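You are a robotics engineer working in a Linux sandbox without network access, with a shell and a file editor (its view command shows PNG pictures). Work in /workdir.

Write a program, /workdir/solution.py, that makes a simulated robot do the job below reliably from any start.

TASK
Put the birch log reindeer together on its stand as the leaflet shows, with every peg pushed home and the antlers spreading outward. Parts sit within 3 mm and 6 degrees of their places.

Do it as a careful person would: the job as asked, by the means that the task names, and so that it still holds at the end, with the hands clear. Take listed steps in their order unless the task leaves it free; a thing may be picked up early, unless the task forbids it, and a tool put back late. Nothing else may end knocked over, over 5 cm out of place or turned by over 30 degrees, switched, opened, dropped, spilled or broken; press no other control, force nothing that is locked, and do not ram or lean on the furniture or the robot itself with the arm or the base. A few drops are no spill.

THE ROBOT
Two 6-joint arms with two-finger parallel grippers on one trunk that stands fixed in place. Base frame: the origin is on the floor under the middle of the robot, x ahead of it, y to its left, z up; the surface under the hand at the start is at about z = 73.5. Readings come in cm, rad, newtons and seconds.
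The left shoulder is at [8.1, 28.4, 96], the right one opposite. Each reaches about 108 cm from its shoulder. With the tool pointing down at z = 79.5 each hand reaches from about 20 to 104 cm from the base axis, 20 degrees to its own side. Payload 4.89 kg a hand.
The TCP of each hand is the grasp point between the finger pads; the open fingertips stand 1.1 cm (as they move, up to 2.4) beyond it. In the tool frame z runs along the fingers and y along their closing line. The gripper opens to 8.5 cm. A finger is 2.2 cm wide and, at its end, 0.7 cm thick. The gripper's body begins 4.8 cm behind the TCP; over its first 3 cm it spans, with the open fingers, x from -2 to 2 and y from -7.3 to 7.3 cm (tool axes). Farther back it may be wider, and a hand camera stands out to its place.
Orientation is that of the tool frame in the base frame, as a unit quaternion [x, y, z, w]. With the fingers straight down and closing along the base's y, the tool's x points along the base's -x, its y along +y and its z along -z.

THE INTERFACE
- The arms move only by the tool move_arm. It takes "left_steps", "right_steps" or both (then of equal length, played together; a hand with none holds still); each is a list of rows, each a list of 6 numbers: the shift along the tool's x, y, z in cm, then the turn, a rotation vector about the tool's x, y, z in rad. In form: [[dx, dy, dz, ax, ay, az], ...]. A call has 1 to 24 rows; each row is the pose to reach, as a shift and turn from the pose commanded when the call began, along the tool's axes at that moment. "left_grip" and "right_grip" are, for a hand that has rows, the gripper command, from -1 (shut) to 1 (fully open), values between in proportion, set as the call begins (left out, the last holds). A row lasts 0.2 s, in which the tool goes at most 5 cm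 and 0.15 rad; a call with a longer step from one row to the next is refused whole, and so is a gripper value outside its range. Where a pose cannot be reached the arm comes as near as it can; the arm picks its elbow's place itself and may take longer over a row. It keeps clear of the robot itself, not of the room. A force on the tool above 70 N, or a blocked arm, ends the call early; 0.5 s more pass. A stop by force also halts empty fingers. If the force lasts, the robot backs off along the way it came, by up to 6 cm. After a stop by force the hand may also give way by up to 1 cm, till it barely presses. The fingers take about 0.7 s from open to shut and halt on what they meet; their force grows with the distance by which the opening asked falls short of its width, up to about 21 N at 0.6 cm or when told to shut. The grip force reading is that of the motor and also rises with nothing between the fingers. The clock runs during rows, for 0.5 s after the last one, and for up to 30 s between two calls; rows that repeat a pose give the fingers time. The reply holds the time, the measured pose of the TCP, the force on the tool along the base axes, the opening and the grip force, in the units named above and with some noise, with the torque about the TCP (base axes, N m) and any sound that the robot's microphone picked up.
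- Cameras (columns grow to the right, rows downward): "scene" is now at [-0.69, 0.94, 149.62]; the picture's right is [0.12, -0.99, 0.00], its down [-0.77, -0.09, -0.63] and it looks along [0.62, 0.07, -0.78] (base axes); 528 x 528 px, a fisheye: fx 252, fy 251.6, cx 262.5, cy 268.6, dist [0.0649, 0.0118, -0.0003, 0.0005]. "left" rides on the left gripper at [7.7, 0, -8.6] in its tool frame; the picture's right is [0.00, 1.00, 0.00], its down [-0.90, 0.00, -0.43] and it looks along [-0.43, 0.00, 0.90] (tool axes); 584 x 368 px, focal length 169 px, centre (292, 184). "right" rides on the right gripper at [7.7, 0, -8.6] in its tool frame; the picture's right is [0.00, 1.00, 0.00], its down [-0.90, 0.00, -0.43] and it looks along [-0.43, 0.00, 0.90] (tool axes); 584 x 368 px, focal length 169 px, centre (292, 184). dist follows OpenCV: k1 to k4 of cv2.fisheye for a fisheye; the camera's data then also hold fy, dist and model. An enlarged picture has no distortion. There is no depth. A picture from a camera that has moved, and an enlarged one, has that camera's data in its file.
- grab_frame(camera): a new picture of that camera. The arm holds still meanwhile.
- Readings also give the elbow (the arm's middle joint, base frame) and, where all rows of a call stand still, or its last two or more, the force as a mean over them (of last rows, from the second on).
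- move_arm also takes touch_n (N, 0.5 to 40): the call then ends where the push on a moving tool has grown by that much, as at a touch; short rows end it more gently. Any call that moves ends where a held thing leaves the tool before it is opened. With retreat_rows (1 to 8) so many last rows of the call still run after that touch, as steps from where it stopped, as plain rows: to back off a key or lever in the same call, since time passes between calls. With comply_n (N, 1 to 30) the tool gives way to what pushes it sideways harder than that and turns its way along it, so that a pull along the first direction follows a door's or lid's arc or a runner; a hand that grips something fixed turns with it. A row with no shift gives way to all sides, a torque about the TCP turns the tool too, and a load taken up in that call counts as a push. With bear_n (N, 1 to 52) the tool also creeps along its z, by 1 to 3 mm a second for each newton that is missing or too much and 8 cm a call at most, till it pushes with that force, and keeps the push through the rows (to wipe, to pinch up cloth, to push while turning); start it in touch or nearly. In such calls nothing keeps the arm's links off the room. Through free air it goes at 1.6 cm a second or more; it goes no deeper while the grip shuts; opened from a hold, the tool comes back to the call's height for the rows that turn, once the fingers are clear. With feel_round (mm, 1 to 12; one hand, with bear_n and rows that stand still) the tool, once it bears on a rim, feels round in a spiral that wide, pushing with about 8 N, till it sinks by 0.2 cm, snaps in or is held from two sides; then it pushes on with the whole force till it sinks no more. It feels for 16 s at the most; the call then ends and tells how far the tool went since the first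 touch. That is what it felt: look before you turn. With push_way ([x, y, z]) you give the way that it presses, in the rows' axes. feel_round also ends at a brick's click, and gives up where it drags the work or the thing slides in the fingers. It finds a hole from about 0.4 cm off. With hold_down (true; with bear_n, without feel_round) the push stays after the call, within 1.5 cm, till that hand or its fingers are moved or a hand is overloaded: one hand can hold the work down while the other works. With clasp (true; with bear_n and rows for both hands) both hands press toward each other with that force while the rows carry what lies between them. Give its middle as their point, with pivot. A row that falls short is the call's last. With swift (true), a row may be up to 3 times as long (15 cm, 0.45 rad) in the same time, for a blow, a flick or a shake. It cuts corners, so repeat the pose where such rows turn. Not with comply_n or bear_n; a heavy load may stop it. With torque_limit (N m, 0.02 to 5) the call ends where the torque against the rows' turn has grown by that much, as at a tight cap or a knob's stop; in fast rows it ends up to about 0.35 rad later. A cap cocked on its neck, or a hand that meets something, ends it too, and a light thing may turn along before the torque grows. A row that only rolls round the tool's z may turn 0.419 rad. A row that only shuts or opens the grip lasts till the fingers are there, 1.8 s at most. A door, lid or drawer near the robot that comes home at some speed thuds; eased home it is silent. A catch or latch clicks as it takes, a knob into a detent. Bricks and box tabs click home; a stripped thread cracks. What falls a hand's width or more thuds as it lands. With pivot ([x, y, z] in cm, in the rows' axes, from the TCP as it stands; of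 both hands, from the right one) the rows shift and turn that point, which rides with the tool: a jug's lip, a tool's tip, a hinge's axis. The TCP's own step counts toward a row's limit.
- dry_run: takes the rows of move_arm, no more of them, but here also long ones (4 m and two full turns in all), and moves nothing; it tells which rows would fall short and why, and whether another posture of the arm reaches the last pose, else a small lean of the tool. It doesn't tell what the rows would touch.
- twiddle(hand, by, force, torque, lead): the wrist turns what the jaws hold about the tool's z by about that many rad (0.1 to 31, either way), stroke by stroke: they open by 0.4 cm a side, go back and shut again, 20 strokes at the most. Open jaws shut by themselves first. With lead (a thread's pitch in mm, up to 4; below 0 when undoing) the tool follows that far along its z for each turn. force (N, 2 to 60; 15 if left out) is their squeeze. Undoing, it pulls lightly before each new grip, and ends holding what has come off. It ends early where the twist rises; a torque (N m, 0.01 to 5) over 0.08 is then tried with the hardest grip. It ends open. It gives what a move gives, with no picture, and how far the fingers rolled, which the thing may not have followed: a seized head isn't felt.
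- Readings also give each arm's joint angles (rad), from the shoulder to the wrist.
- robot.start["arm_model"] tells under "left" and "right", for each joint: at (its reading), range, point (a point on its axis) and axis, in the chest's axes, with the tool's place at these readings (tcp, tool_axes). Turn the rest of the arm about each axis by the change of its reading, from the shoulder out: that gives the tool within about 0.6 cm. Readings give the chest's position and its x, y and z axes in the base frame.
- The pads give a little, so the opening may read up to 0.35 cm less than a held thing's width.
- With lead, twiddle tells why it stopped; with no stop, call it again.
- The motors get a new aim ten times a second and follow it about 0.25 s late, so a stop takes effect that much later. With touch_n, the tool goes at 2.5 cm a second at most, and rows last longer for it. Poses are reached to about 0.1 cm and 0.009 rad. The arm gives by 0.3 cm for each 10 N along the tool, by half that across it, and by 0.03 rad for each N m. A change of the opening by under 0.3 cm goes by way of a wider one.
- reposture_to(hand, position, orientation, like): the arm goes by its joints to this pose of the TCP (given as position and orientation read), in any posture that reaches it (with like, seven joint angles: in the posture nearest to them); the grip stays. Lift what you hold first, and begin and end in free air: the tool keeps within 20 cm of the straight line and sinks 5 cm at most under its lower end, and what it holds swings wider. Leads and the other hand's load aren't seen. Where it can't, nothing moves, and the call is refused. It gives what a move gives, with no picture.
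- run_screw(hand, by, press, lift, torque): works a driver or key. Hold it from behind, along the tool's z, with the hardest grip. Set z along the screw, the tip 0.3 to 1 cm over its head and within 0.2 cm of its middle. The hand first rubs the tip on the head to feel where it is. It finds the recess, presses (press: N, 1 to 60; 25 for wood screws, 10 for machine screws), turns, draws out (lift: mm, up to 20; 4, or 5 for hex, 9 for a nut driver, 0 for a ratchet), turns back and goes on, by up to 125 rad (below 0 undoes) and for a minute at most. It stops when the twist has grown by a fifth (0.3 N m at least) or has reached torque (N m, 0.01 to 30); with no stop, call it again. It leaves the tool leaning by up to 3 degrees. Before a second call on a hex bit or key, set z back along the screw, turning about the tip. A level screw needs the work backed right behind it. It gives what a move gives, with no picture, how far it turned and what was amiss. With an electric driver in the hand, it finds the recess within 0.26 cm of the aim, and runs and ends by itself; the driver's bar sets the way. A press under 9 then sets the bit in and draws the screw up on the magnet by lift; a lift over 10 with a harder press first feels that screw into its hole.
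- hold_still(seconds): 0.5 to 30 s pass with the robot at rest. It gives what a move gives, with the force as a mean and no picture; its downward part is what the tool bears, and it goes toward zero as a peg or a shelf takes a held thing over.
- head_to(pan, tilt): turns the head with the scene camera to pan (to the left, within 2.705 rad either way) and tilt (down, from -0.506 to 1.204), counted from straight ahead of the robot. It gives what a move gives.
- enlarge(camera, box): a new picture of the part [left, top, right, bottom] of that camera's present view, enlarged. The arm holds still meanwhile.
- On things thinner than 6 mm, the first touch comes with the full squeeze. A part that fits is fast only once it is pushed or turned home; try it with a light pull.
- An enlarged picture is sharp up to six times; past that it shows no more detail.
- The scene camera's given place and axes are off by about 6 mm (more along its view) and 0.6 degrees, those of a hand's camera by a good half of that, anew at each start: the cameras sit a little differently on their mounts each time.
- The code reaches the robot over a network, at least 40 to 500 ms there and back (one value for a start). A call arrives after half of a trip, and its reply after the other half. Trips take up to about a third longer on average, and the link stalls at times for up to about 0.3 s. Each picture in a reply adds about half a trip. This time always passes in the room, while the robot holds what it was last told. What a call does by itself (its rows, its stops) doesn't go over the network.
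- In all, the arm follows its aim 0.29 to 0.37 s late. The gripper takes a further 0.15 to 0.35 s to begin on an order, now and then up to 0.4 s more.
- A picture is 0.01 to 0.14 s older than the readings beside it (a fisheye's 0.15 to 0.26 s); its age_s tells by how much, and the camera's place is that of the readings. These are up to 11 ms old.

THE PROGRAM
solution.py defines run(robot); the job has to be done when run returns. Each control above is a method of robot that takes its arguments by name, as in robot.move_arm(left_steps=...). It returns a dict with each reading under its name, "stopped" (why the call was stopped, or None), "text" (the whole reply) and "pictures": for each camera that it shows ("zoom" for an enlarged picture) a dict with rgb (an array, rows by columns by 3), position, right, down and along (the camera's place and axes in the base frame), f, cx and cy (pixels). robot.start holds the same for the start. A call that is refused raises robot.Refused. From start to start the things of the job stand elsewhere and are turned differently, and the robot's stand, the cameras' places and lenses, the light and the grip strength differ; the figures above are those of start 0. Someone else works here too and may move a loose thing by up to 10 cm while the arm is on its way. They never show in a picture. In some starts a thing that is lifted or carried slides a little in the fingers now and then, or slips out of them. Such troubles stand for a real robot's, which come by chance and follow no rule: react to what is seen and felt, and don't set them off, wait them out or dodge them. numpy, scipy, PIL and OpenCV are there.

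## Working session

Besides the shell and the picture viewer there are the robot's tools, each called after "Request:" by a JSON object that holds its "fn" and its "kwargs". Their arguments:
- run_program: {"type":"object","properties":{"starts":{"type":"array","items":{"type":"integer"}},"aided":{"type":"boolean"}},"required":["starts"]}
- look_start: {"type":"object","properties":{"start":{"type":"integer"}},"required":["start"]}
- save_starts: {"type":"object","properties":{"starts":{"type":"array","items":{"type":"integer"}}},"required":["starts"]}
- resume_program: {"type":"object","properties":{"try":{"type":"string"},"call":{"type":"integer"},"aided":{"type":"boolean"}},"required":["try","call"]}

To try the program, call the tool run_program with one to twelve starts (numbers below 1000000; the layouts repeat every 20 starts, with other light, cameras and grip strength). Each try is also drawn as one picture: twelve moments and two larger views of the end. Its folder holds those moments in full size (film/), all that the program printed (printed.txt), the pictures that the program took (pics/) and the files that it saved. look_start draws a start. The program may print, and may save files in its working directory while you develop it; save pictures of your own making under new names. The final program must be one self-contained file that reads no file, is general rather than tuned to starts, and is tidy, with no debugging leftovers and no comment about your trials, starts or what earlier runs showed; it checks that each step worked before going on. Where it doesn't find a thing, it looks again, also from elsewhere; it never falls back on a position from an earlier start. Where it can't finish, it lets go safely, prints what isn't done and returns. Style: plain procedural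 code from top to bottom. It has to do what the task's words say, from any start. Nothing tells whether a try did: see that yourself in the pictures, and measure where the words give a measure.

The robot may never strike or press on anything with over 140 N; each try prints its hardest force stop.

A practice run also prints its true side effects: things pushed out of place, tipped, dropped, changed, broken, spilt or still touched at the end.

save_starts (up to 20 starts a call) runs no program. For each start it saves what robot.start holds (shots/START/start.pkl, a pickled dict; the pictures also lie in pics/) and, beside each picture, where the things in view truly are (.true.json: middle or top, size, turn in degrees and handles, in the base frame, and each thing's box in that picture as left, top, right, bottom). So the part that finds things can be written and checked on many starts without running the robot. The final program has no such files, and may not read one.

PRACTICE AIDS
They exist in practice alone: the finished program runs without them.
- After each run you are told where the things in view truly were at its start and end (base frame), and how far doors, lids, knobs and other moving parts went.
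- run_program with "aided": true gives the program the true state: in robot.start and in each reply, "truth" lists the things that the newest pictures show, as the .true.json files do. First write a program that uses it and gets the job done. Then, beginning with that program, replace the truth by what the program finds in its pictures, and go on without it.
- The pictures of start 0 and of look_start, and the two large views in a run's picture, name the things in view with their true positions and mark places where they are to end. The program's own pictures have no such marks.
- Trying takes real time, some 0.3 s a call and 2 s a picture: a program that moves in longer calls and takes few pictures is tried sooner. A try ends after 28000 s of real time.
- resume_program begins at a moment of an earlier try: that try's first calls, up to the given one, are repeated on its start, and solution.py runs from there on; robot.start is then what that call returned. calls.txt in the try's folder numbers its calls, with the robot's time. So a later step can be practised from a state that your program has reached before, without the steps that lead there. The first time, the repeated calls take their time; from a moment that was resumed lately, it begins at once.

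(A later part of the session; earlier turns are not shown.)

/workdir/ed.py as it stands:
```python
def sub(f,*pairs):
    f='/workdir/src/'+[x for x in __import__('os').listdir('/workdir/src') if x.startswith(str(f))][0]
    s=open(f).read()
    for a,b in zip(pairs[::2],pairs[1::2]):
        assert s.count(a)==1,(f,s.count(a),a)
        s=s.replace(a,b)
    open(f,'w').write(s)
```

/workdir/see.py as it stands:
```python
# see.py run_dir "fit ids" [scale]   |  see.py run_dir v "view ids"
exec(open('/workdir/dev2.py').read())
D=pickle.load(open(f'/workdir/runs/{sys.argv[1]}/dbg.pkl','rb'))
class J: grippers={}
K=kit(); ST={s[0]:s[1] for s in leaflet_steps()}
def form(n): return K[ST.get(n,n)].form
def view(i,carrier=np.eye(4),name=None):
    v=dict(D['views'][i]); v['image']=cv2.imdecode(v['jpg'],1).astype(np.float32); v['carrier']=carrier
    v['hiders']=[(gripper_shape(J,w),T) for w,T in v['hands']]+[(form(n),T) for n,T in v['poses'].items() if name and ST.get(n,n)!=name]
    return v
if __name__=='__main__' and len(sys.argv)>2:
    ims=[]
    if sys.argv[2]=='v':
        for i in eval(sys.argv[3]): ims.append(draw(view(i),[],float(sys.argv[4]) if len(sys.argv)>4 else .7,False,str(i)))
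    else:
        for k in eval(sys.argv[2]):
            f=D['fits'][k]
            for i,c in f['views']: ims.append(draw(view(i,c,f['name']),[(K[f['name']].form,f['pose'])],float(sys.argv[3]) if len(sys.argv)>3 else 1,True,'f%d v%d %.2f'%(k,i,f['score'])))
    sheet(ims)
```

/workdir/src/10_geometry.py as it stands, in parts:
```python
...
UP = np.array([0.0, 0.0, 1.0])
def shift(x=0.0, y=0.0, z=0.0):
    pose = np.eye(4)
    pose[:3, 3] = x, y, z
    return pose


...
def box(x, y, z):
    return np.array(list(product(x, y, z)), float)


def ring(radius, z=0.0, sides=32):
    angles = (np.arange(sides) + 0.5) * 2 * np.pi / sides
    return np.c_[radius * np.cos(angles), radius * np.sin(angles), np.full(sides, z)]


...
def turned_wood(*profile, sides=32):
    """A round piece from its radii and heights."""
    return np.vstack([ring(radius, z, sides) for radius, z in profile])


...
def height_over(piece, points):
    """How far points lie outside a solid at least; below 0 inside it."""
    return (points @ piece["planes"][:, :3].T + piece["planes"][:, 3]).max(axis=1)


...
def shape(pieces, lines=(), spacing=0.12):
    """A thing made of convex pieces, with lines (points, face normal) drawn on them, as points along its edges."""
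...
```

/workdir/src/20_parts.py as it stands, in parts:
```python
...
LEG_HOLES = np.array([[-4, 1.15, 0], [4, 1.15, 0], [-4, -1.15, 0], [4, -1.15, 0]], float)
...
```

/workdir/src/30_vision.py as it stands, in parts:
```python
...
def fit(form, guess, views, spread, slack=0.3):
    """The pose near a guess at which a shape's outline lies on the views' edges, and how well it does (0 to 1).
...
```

```bash
cd /workdir; for r in runs/02[1-6]*; do echo $r; grep -h '!!\| sits \|end$' $r/log.txt | sed 's/  */ /g; s/\[ /[/g; s/ \]/]/g; s/ plan.*//' | cut -c1-170; done
```

```text
runs/021_start0
 168.6 283 #117 sits leg 1 True [0.01 0.02 0.06 -0.19 0.15 -0.89]
 218.6 351 #154 sits leg 2 True [-0.01 -0. 0.02 0.39 -0.72 0.55]
 271.1 425 #191 sits leg 3 True [0.01 0.01 0.07 -0.08 0.3 -0.88]
 321.6 498 #226 sits leg 4 True [-0.01 -0.01 0.05 0.27 -0.33 0.29]
 376.6 586 #262 sits body True [0.03 0.03 0.06 -1.16 -0.25 0.01]
 431.5 689 #299 sits neck True [-0.01 -0.01 0.01 -0.32 -0.57 -0.67]
 485.9 830 #333 sits head True [0.03 -0.06 0.03 0.45 -0.19 0.22]
 536.3 925 #367 sits first antler True [0.03 -0. 0.04 -0.59 4.89 0.19]
 587.8 1024 #402 sits second antler True [0.02 -0.01 0.01 0.36 4.05 0.2]
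 649.7 1121 #450 sits nose True [-0. 0.02 0.07 -0. -0. 0.]
 657.7 1127 #454 end
runs/021_start1
 205.3 317 #116 sits leg 1 True [0. -0.01 -0. 0.08 -0.23 0.67]
 261.3 390 #151 sits leg 2 True [-0.02 -0.01 0.07 0.39 -0.4 1.51]
 319.9 475 #186 sits leg 3 True [0. 0. 0.1 0.11 0.38 0.39]
 380.6 554 #223 sits leg 4 True [-0.01 0.01 0.05 0.06 -0.6 0.1]
 442.6 660 #257 sits body True [-0. -0. 0.01 -0.31 0.03 0.23]
 510.8 793 #295 sits neck True [0.01 -0.01 -0.01 0.7 0.62 0.04]
 577.9 937 #335 sits head True [0.01 0.02 0.04 -0.27 0.1 -0.52]
 636.8 1038 #370 sits first antler True [0.02 -0. 0.01 0.6 4.38 -0.48]
 698.3 1128 #407 sits second antler True [0.01 -0. 0.03 -0.29 4.43 -0.36]
 824.1 1334 #497 sits nose True [-0. 0.03 -0. -0. 0. 0.]
 832.9 1341 #501 end
runs/021_start2
 213.7 330 #152 !! close_in_on the leg 1 is nowhere to be seen
 306.9 471 #218 !! close_in_on the leg 1 is nowhere to be seen
 400.9 622 #284 !! close_in_on the leg 1 is nowhere to be seen
 495.6 824 #350 !! close_in_on the leg 1 is nowhere to be seen
 495.6 824 #350 end
runs/021_start3
 45.1 75 #33 end
runs/021_start4
 70.6 114 #59 end
runs/021_start6
 72.7 107 #59 end
```

```bash
cd /workdir && for s in 3 4 6; do echo == $s; ./lg 021_start$s . | head -30; done; echo == 2;  ./lg 021_start2 . | head -60
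```

```text
== 3
 10.2 21 #9 fit0 stand [0] 0.73 [46.22 -4.14 76.4 0. 0. 89.75] d [0.29 0.02 -0. -0. 0. -0.25]
 10.2 24 #9 fit1 board [0] 0.55 [46.46 -4.1 74.4 -0. 0. -89.97] d [0.25 0.04 -0. 0. 0. 0.28]
 10.2 26 #9 fit2 leaflet [0] 0.67 [62.33 -4.05 74.4 -0. 0. -90.1] d [0.46 0.04 -0. -0. 0. -0.13]
 22.1 38 #13 fit3 stand [1] 0.65 [47.34 -4.74 76.46 -0. 0. -90.01] d [0.23 -0.01 0.06 0. -0. 0.23]
 25.8 45 #17 fit4 stand [2] 0.75 [47.38 -4.73 76.53 -0. 0. -90.04] d [0.26 0.01 0.13 -0. -0. 0.2]
 30.7 54 #21 fit5 stand [3] 0.76 [47.22 -5.13 76.44 -0. 0. -90.12] d [0.1 -0.1 0.04 0. 0. 0.13]
 35.6 61 #25 fit6 stand [4] 0.55 [47.36 -4.73 76.33 -0. 0. -90.06] d [0.24 0. -0.07 0. 0. 0.19]
 40.5 68 #29 fit7 stand [5] 0.75 [47.7 -4.7 76.46 -0. 0. -89.86] d [-0.02 0.03 0.06 -0. 0. 0.39]
 45.1 75 #33 fit8 stand [6] 0.57 [47.36 -4.8 76.37 -0. -0. -90.4] d [-0.06 -0.07 -0.03 -0. -0. -0.16]
 45.1 75 #33 end
== 4
 10.1 21 #9 fit0 stand [0] 0.80 [42.56 4.88 76.4 -0. -0. 89.63] d [-0.24 0.11 -0. -0. -0. -0.37]
 10.1 24 #9 fit1 board [0] 0.55 [42.51 4.41 74.4 0. -0. -90.06] d [-0.05 -0.46 0. -0. -0. 0.31]
 10.1 26 #9 fit2 leaflet [0] 0.57 [59.38 4.36 74.4 -0. -0. -90.06] d [-0.33 -0.64 0. -0. 0. 0.01]
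 21.1 37 #13 fit3 stand [1] 0.71 [42.39 4.92 76. -0. 0. -89.83] d [0.13 0.04 -0.4 -0. 0. 0.54]
 24.2 44 #17 fit4 stand [2] 0.81 [42.28 4.93 76.08 0. 0. -89.81] d [0.02 0.06 -0.32 0. -0. 0.56]
 28.7 51 #21 fit5 stand [3] 0.80 [42.56 4.83 75.99 -0. 0. -89.79] d [-0. -0.04 -0.41 -0. 0. 0.57]
 33.1 58 #25 fit6 stand [4] 0.57 [42.57 4.93 75.96 -0. 0. -89.89] d [0.31 0.05 -0.44 -0. 0. 0.48]
 37.5 65 #29 fit7 stand [5] 0.80 [42.41 5.11 75.98 -0. 0. -89.83] d [0.15 -0.07 -0.42 0. 0. 0.54]
 41.8 72 #33 fit8 stand [6] 0.63 [42.53 4.84 75.93 -0. 0. -90.22] d [0.28 -0.63 -0.47 0. 0. 0.15]
 50.1 83 #39 fit9 stand [7] 0.70 [42.34 4.83 75.64 -0. -0. -89.83] d [0.39 -0.05 -0.76 -0. 0. 0.54]
 53.3 88 #43 fit10 stand [8] 0.79 [42.1 4.88 75.77 -0. -0. -89.81] d [-0.16 0. -0.63 -0. 0. 0.56]
 57.5 94 #47 fit11 stand [9] 0.78 [42.6 4.84 75.62 -0. -0. -89.86] d [0.04 0.26 -0.78 -0. 0. 0.5]
 61.9 101 #51 fit12 stand [10] 0.54 [42.68 4.88 75.63 -0. 0. -89.85] d [0.72 -0. -0.77 -0. 0. 0.52]
 66.3 107 #55 fit13 stand [11] 0.79 [42.37 5.07 75.62 -0. 0. -90.02] d [0.12 -0.11 -0.78 0. 0. 0.35]
 70.6 114 #59 fit14 stand [12] 0.61 [42.42 5.02 75.44 -0. -0. -89.15] d [0.46 1.05 -0.96 -0. 0. 1.22]
 70.6 114 #59 end
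== 6
 10.1 19 #9 fit0 stand [0] 0.80 [42.5 4.68 76.4 0. 0. 89.66] d [-0.3 -0.12 -0. -0. 0. -0.34]
 10.1 21 #9 fit1 board [0] 0.57 [42.51 4.14 74.4 0. -0. -90.1] d [0.01 -0.54 0. -0. -0. 0.24]
 10.1 22 #9 fit2 leaflet [0] 0.58 [59.26 4.19 74.4 0. -0. -89.96] d [-0.45 -0.53 0. 0. 0. 0.14]
 22.0 36 #13 fit3 stand [1] 0.70 [42.64 5.03 76.32 0. 0. -90.3] d [0.14 0.05 -0.08 0. 0. 0.04]
 25.3 42 #17 fit4 stand [2] 0.79 [42.62 4.97 76.29 0. 0. -90.22] d [0.13 -0.02 -0.11 0. -0. 0.12]
 29.9 48 #21 fit5 stand [3] 0.80 [42.62 5.08 76.32 0. 0. -90.07] d [0.12 0.09 -0.08 0. 0. 0.27]
 34.4 54 #25 fit6 stand [4] 0.57 [42.66 4.98 76.37 0. 0. -90.51] d [0.17 -0.01 -0.03 0. 0. -0.18]
 38.9 61 #29 fit7 stand [5] 0.80 [42.56 4.95 76.31 0. 0. -89.99] d [0.06 -0.04 -0.09 0. 0. 0.34]
 43.0 67 #33 fit8 stand [6] 0.60 [42.68 4.84 76.08 0. 0. -90.67] d [0.19 -0.44 -0.32 0. -0. -0.34]
 51.6 78 #39 fit9 stand [7] 0.69 [42.65 4.74 76.22 0. -0. -89.85] d [0.15 0.05 -0.18 -0. -0. 0.49]
 54.9 82 #43 fit10 stand [8] 0.76 [42.64 4.74 76.19 -0. -0. -89.82] d [0.14 0.06 -0.21 -0. -0. 0.52]
 59.4 89 #47 fit11 stand [9] 0.78 [42.83 5.03 76.24 -0. 0. -89.94] d [0.04 0.05 -0.16 -0. 0. 0.4]
 63.8 95 #51 fit12 stand [10] 0.53 [42.76 4.75 76.29 -0. 0. -89.84] d [-0.04 0.07 -0.11 -0. 0. 0.49]
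 68.4 101 #55 fit13 stand [11] 0.79 [42.39 4.8 76.21 -0. 0. -89.88] d [0.19 -0.19 -0.19 -0. 0. 0.45]
 72.7 107 #59 fit14 stand [12] 0.59 [42.71 4.88 76.09 0. -0. -89.33] d [0.21 0.49 -0.31 -0. -0. 1.01]
 72.7 107 #59 end
== 2
 11.5 22 #9 fit0 stand [0] 0.80 [48.28 -5.14 76.4 0. 0. 89.78] d [-0.02 0.24 -0. -0. 0. -0.22]
 11.5 24 #9 fit1 board [0] 0.66 [48.33 -5.18 74.4 0. -0. -90.14] d [0.05 -0.04 0. -0. -0. 0.08]
 11.5 25 #9 fit2 leaflet [0] 0.67 [64.87 -5.23 74.4 0. -0. -89.98] d [-0.66 -0.01 0. -0. -0. 0.16]
 23.8 38 #13 fit3 stand [1] 0.74 [47.81 -4.99 76.5 0. -0. -90.53] d [-0.17 -0.15 0.1 -0. -0. -0.32]
 27.4 44 #17 fit4 stand [2] 0.80 [47.79 -4.99 76.34 -0. -0. -90.48] d [0.11 0.15 -0.06 -0. -0. -0.26]
 32.3 51 #21 fit5 stand [3] 0.82 [47.56 -4.77 76.47 0. 0. -90.7] d [-0.12 0.07 0.07 0. 0. -0.49]
 37.4 59 #25 fit6 stand [4] 0.61 [47.75 -4.93 76.51 -0. 0. -90.75] d [-0.23 -0.09 0.11 0. 0. -0.53]
 42.2 65 #29 fit7 stand [5] 0.82 [47.67 -5.17 76.49 -0. -0. -90.47] d [-0.01 -0.03 0.09 -0. 0. -0.25]
 46.9 72 #33 fit8 stand [6] 0.64 [47.59 -5. 76.51 -0. -0. -90.68] d [-0.09 0.14 0.11 -0. -0. -0.47]
 55.4 82 #39 fit9 stand [7] 0.74 [47.67 -4.34 76.01 -0. 0. -89.61] d [-0.01 -0.1 -0.39 0. -0. 0.61]
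 59.1 88 #43 fit10 stand [8] 0.80 [47.57 -4.35 75.99 -0. 0. -89.6] d [-0.11 -0.11 -0.41 0. -0. 0.62]
 64.1 95 #47 fit11 stand [9] 0.79 [47.02 -4.63 76.01 -0. -0. -89.59] d [-0.06 0.21 -0.39 -0. 0. 0.63]
 69.0 101 #51 fit12 stand [10] 0.58 [47.83 -4.35 76.14 -0. 0. -89.55] d [0.15 0.19 -0.26 -0. 0. 0.66]
 74.0 106 #55 fit13 stand [11] 0.81 [48.24 -4.94 76.01 -0. 0. -89.64] d [-0.04 -0.1 -0.39 0. 0. 0.57]
 78.9 113 #59 fit14 stand [12] 0.62 [47.64 -4.23 75.93 -0. 0. -89.09] d [0.26 0.61 -0.47 0. 0. 1.13]
 83.0 118 #61 calib [-0.2 -0.09 -0.02 0.37 0.41 -0.45 -0.59 -0.17 -0.41 -0.39 -0.2 0.38 -0.73 0.14 0.01 0.2] rms 0.26 [0.29 0.81 0.46 0.26 0.12 0.28 0.28 0.68 0.5 0.5 0.34 0.22]
 83.0 118 #61 look_down_on left
 90.2 127 #67 look_down_on right
 96.9 138 #73 fit15 board [13, 14] 0.80 [47.58 -5. 74.41 0. -0. -89.94] d [-0.03 0.04 -0. 0. 0. -0.]
 96.9 140 #73 fit16 leaflet [13, 14] 0.76 [63.76 -4.98 74.41 0. -0. -90.12] d [0.22 0.05 0. -0. -0. -0.34]
 96.9 145 #74 fit17 board [15] 0.82 [47.43 -4.96 74.83 0.12 -0.55 -90.18] d [-0.14 0.04 0.42 -0.27 -0.42 -0.24]
 96.9 145 #74 seek_with body scene
 96.9 158 #76 fit18 body [17] 0.33 [37.7 -4.54 75.83 40.96 40.5 82.07] d [3.56 3.85 -0.73 0. 0. 0.]
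 96.9 168 #77 fit19 body [18] 0.77 [40.35 36.76 74.41 -0. -0. 52.04] d [0.03 2.38 -2.15 0. 0. 0.]
 96.9 168 #77 seek_with head scene
 96.9 175 #79 fit20 head [20] 0.80 [34.41 -8.9 74.41 -0. -0. -4.91] d [0.04 -0.47 -1.7 0. 0. 0.]
 96.9 175 #79 seek_with neck scene
 96.9 183 #81 fit21 neck [22] 0.67 [44.84 -23.79 75.41 0. -0. -113.9] d [0.25 -0.29 -1.25 0. 0. 0.]
 96.9 183 #81 mount leg 1
 96.9 183 #81 pick leg 1
 96.9 183 #81 close_in_on leg 1
 96.9 183 #81 look_down_on right
 121.9 190 #85 fit22 leg [23] 0.00 [54.6 -22.49 76.01 0. -0. -89.94] d [0. 0. 0. 0. 0. 0.]
 121.9 190 #85 seek_with leg 1 right
 121.9 192 #86 look_down_on right
 126.5 197 #90 fit23 leg [25] 0.00 [48.7 -1. 76.41 -0. 0. -90.01] d [0. 0. 0. 0. 0. 0.]
 126.5 197 #90 look_down_on right
 130.6 202 #94 fit24 leg [26] 0.00 [54.6 -22.49 76.01 0. -0. -89.94] d [0. 0. 0. 0. 0. 0.]
 134.2 205 #96 seek_with leg 1 scene
 134.2 212 #98 fit25 leg [28] 0.36 [21.97 -38. 74.3 88.99 32.53 54.46] d [-4.94 -0.57 -0.95 0. 0. 0.]
 134.2 219 #99 fit26 leg [29] 0.26 [27.5 -48.04 75.2 -10.19 -117.71 -116.34] d [1.37 -1.51 -0.05 0. 0. 0.]
 134.2 225 #100 rec none leg 1 30 [43.09 5.33 75.25]
 134.2 229 #101 fit27 leg [31] 0.24 [25.84 4.16 75.2 89.44 -11.78 11.77] d [-3.4 2.01 -0.05 0. 0. 0.]
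 134.2 233 #102 fit28 leg [32] 0.24 [25.84 6.6 75.2 -15.86 -119.32 -119.36] d [-3.39 -5.05 -0.05 0. 0. 0.]
 134.2 233 #102 look_down_on left
 150.1 237 #104 seek_with leg 1 left
 151.3 243 #107 rec none leg 1 34 [59.71 -27.82 75.25]
 151.3 247 #108 rec none leg 1 35 [53.03 5.78 75.25]
 151.3 251 #109 fit29 leg [36] 0.17 [31.22 -8.63 75.2 57.78 -76.09 -58.55] d [2.41 -3.05 -0.05 0. 0. 0.]
 151.3 251 #109 look_down_on left
 160.0 254 #111 seek_with leg 1 left
 161.2 262 #114 fit30 leg [38] 0.23 [49.02 4.46 77.2 75.69 -51.19 -29.86] d [4.94 -1.32 1.95 0. 0. 0.]
 161.2 265 #115 rec none leg 1 39 [42.53 -14.94 75.25]
 161.2 269 #116 rec none leg 1 40 [51.53 -16.1 75.25]
 171.6 272 #118 look_down_on right
 174.9 275 #120 seek_with leg 1 right
 176.1 277 #122 look_down_on right
 179.0 280 #124 seek_with leg 1 right
 184.1 286 #128 look_down_on left
 186.4 288 #130 seek_with leg 1 left
```

```bash
cd /workdir && ./lg 021_start2 'mount leg 1' all | head -12; python see.py 021_start2 v "[23,24,25,26]" 0.7; cp pics/a.png pics/b.png; python see.py 021_start4 "[9,10,11,12,13,14]" 0.8
```

```text
 96.9 183 #81 mount leg 1
 96.9 183 #81 pick leg 1
 96.9 183 #81 close_in_on leg 1
 96.9 183 #81 park left
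 96.9 183 #81 look_down_on right
 120.7 188 #83 move right 11 {} [55.42 -22.54 90.06 0. 0.23 -0.11] F [-0.4, 0.3, 0.1] w 8.53 
 121.9 190 #85 fit22 leg [23] 0.00 [54.6 -22.49 76.01 0. -0. -89.94] d [0. 0. 0. 0. 0. 0.]
 121.9 190 #85 seek_with leg 1 right
 121.9 192 #86 park left
 121.9 192 #86 look_down_on right
 125.3 194 #88 move right 8 {} [49.64 -1.03 90.34 -0.11 0.11 -0.11] F [0.2, 0.0, 0.1] w 8.53 
 126.5 197 #90 fit23 leg [25] 0.00 [48.7 -1. 76.41 -0. 0. -90.01] d [0. 0. 0. 0. 0. 0.]
```

View /workdir/pics/b.png

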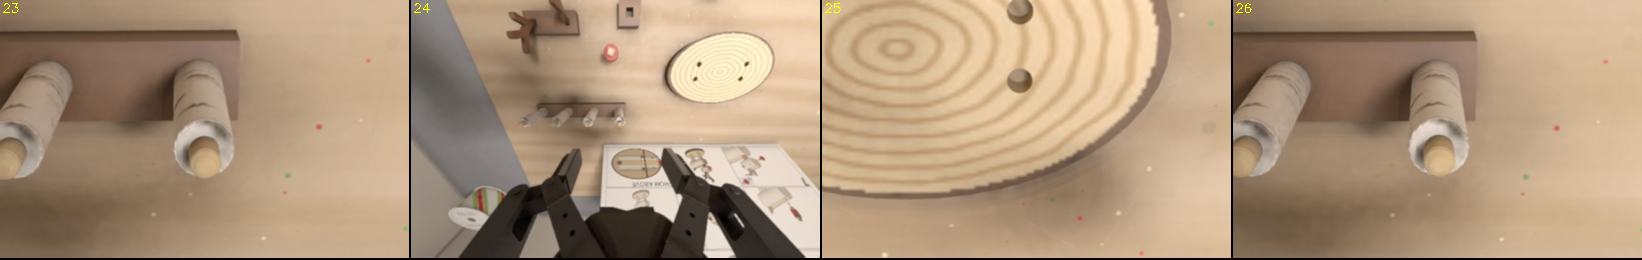

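View /workdir/pics/a.png

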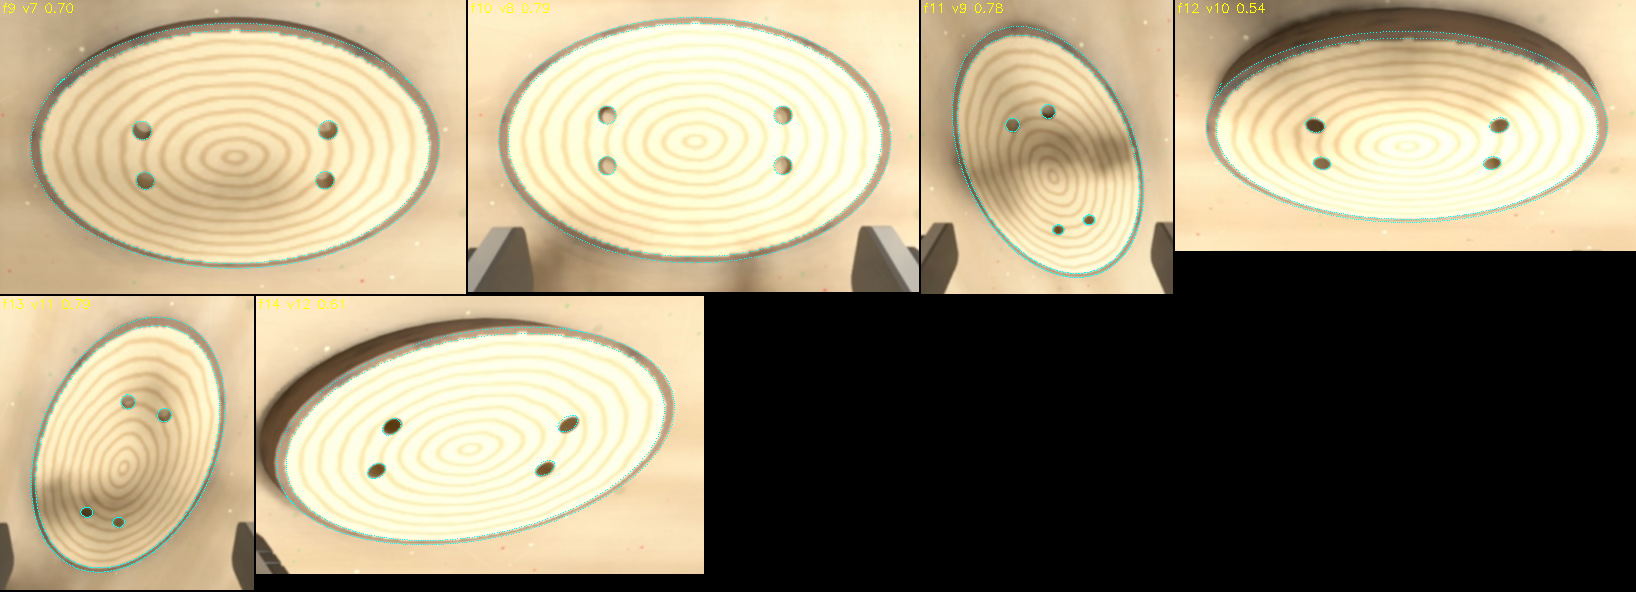

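```bash
cd /workdir && python - <<'E'
from ed import sub
sub(10,'''        if len(near):
            height = points[near]''','''        if len(near) and height_over(piece, eye[None])[0] > 0:
            height = points[near]''')
sub(50,'''shape([turned_wood((0.2, -1), (0.2, -0.5), sides=4)], [(ring(0.41), UP)])''','''shape([box(*[(-0.01, 0.01)] * 3)], [(ring(0.41), UP)])''')
E
cat dev2.py | head -40; cat > t11.py <<'E'
import sys
for run in sys.argv[1:]:
    sys.argv=['x',run]
    exec(open('see.py').read())
    old=shape([turned_wood((0.2, -1), (0.2, -0.5), sides=4)], [(ring(0.41), UP)])
    new=shape([box(*[(-0.01, 0.01)] * 3)], [(ring(0.41), UP)])
    for f in D['fits'][3:15]:
        if f['name']!='stand': continue
        v=view(f['views'][0][0])
        print(run,*[np.array([fit(h,f['pose']@shift(*p),[v],(.2,.2,0,0,0,0),.08)[1] for p in LEG_HOLES]).round(2) for h in (old,new)])
E
python t11.py 021_start4 021_start3
```

```text
import glob,pickle,sys,time,json
for f in sorted(glob.glob('/workdir/src/*.py')): exec(compile(open(f).read(),f,'exec'))
np.set_printoptions(precision=3,suppress=True,linewidth=170)
from PIL import Image, ImageDraw
def draw(view,items,scale=1.5,crop=True,text=''):
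    im=np.clip(view['image'],0,255); allp=[]
    im=(255*(im/255)**0.7).astype(np.uint8)
    im=cv2.resize(im,None,fx=scale,fy=scale,interpolation=cv2.INTER_CUBIC)
    for form,pose in items:
        T=view['carrier']@pose; p,_,_=outline(form,T,view)
        if not len(p): continue
        uv=(project(view,apply(T,p))+.5)*scale-.5; allp.append(uv)
        for u in uv: cv2.rectangle(im,(int(round(u[0])),int(round(u[1]))),(int(round(u[0]))+(scale>1.6),int(round(u[1]))+(scale>1.6)),(0,255,255),-1)
    if crop and allp:
        a=np.vstack(allp); l,t=np.maximum(a.min(0)-30,0).astype(int); r,b=(a.max(0)+30).astype(int); im=im[t:b,l:r].copy()
    if text: cv2.putText(im,text,(2,12),0,.42,(255,255,0))
    return im
def sheet(ims,out='/workdir/pics/a.png',W=1700):
    x=y=h=0; pos=[]
    for im in ims:
        if x+im.shape[1]>W and x: x=0;y+=h;h=0
        pos.append((x,y)); x+=im.shape[1]+2; h=max(h,im.shape[0]+2)
    M=np.zeros((y+h,max(p[0]+i.shape[1] for p,i in zip(pos,ims)),3),np.uint8)
    for (x,y),im in zip(pos,ims): M[y:y+im.shape[0],x:x+im.shape[1]]=im
    Image.fromarray(M).save(out)
def rawview(s):
    T=shift(*s['position']); T[:3,:3]=Rotation.from_matrix(np.c_[s['right'],s['down'],s['along']]).as_matrix()
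    return dict(image=cv2.GaussianBlur(s['rgb'].astype(np.float32),(0,0),.9),pose=T,f=s['f'],centre=np.array([s['cx'],s['cy']])-.5,size=np.array(s['rgb'].shape[1::-1]),hiders=[],carrier=np.eye(4))
def truth(n):
    T={}
    for c in ('scene','left','right'):
        for t in json.load(open(f'/workdir/shots/{n%20}/pics/000_{c}.true.json'))['things']: T[t['name'].split()[-1]]=t
    return T
<function run at 0x7f0106cc6160> [0.68 0.67 0.65 0.64] [0.9  0.9  0.93 0.95]
<function run at 0x7f0106cc6160> [0.66 0.63 0.64 0.57] [0.91 0.9  0.93 0.87]
<function run at 0x7f0106cc6160> [0.62 0.71 0.62 0.62] [0.9  0.94 0.91 0.91]
<function run at 0x7f0106cc6160> [0.53 0.55 0.47 0.61] [0.85 0.88 0.83 0.91]
<function run at 0x7f0106cc6160> [0.73 0.61 0.66 0.66] [0.92 0.92 0.91 0.91]
<function run at 0x7f0106cc6160> [0.53 0.46 0.54 0.55] [0.9 0.9 0.9 0.9]
<function run at 0x7f0106cc6160> [0.62 0.63 0.64 0.59] [0.88 0.9  0.89 0.89]
<function run at 0x7f0106cc6160> [0.6  0.66 0.57 0.59] [0.89 0.9  0.88 0.82]
<function run at 0x7f0106cc6160> [0.43 0.7  0.46 0.58] [0.66 0.9  0.65 0.89]
<function run at 0x7f0106cc6160> [0.48 0.48 0.42 0.53] [0.74 0.79 0.73 0.76]
<function run at 0x7f0106cc6160> [0.64 0.51 0.58 0.58] [0.86 0.82 0.91 0.81]
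<function run at 0x7f0106cc6160> [0.39 0.4  0.4  0.4 ] [0.72 0.68 0.74 0.63]
<function run at 0x7f0106cc60c0> [0.64 0.61 0.61 0.62] [0.84 0.83 0.89 0.87]
<function run at 0x7f0106cc60c0> [0.58 0.55 0.65 0.58] [0.87 0.85 0.89 0.83]
<function run at 0x7f0106cc60c0> [0.47 0.6  0.5  0.54] [0.71 0.88 0.78 0.85]
<function run at 0x7f0106cc60c0> [0.46 0.45 0.45 0.51] [0.7  0.75 0.7  0.76]
<function run at 0x7f0106cc60c0> [0.61 0.44 0.69 0.54] [0.89 0.68 0.89 0.73]
<function run at 0x7f0106cc60c0> [0.46 0.43 0.47 0.48] [0.74 0.8  0.75 0.83]
```

```bash
cd /workdir && ./lg 021_start1 'mount nose' all | sed -n '/push_home/,$p' | grep -v "'touch_n': 3}" | sed 's/STOP stopped.*/STOP/; s/ d \[.*//; s/ F \[.*//' | cut -d' ' -f4- | head -90
```

```text
#424 push_home
#426 move left 13 {} [42.5 12.69 92.11 -0.38 -0.51 -90.16]
#426 watch right
#428 move right 11 {} [48.25 -11.17 100.68 0.23 0.58 20.04]
#431 fit127 nose [113, 114] 0.68 [42.58 11.39 90.64 -70.54 -75.61 -63.08]
#431 fit128 head [113, 114] 0.85 [42.55 4.73 88.94 0.02 0.23 -90.21]
#432 move left 1 {} [42.48 11.73 91.99 4.37 4.25 -94.3]
#435 fit129 nose [115, 116] 0.67 [42.46 10.58 90.39 -69.07 -68.75 -69.85]
#435 fit130 head [115, 116] 0.79 [42.55 4.73 88.93 0.03 0.14 -90.23]
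#440 move left 6 {'touch_n': 2.0} [42.59 10.06 91.92 3.99 3.86 -94.24]
#443 fit131 nose [117, 118] 0.78 [42.56 8.87 90.33 -69.14 -69.75 -68.99]
#443 fit132 head [117, 118] 0.63 [42.57 4.67 88.99 1.46 1.24 -89.86]
#444 move left 7 {'touch_n': 2.0} [42.62 9.4 91.9 3.99 3.73 -94.24]
#447 fit133 head [119, 120] 0.49 [42.59 4.59 88.97 2.56 2.69 -89.87]
#448 move left 8 {'touch_n': 2.0} [42.61 8.95 91.9 3.99 3.86 -94.24]
#451 fit134 head [121, 122] 0.40 [42.62 4.43 88.91 2.65 4.32 -88.49]
#452 move left 8 {} [42.6 11.29 91.91 3.99 3.86 -94.24]
#455 fit135 nose [123, 124] 0.65 [42.58 10.11 90.38 -72.38 -72.28 -66.6]
#455 fit136 head [123, 124] 0.65 [42.58 4.55 89.02 0.01 -0.23 -90.01]
#456 move left 1 {} [42.6 11.54 92.08 7.73 6.7 -94.58]
#459 fit137 nose [125, 126] 0.69 [42.59 10.47 90.48 -69.79 -68.8 -69.67]
#459 fit138 head [125, 126] 0.77 [42.58 4.64 88.94 -0.03 0.01 -89.88]
#464 move left 6 {'touch_n': 2.0} [42.52 9.8 92. 7.98 6.44 -94.09]
#467 fit139 nose [127, 128] 0.74 [42.52 8.74 90.42 -69.45 -70.2 -69.16]
#467 fit140 head [127, 128] 0.76 [42.59 4.78 88.94 0.06 0.03 -89.5]
#468 move left 4 {'touch_n': 2.0} [42.54 9.42 91.99 8.11 6.44 -94.08]
#471 fit141 head [129, 130] 0.77 [42.59 4.8 88.92 0.14 0.15 -89.5]
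#472 move left 6 {'touch_n': 2.0} [42.55 8.96 92.02 7.98 6.44 -94.09]
#475 fit142 head [131, 132] 0.76 [42.57 4.67 88.94 0.29 0.14 -91.04]
#476 move left 8 {} [42.54 11.59 91.96 8.11 6.31 -94.09]
#479 fit143 nose [133, 134] 0.64 [42.55 10.51 90.33 -70.43 -70.17 -68.97]
#479 fit144 head [133, 134] 0.77 [42.55 4.7 88.92 0.02 0.19 -89.74]
#481 move left 6 {'touch_n': 2.0} [42.49 9.87 92.03 8.88 7.21 -93.96]
#484 fit145 nose [135, 136] 0.74 [42.49 8.84 90.43 -69.27 -70.12 -68.54]
#484 fit146 head [135, 136] 0.75 [42.56 4.69 88.93 0.13 0.08 -89.81]
#485 move left 6 {'touch_n': 2.0} [42.5 9.34 92.04 8.88 7.21 -93.96]
#488 fit147 head [137, 138] 0.78 [42.56 4.71 88.91 0.23 0.16 -89.84]
#489 move left 6 {'touch_n': 2.0} [42.5 8.64 92.09 8.88 7.21 -93.96]
#492 fit148 head [139, 140] 0.69 [42.53 4.46 88.89 0.38 0.27 -90.58]
#492 let_go
#493 move left 1 {'left_grip': -0.43529411764705883} [42.5 8.65 92.09 8.74 7.2 -93.48]
#494 move left 9 {'touch_n': 5} [42.36 7.7 97.45 8.75 7.08 -93.97]
#497 fit149 head [141, 142] 0.69 [42.57 4.73 88.92 -0.04 -0.1 -92.33]
#497 fit150 nose [141, 142] 0.64 [42.73 7.83 90.37 -69.3 -69.49 -69.4]
#497 sits nose True [-0. 0.03 -0. -0. 0. 0.] plan [0.02 0.23 -0.05 -0. 0. 0.]
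#497 park left
#499 move left 12 {} [46.14 39.88 109.28 0.23 -0.11 -0.11]
#499 park right
#501 move right 11 {} [46.03 -39.88 109.05 -0.23 0. 0.23]
#501 end
```

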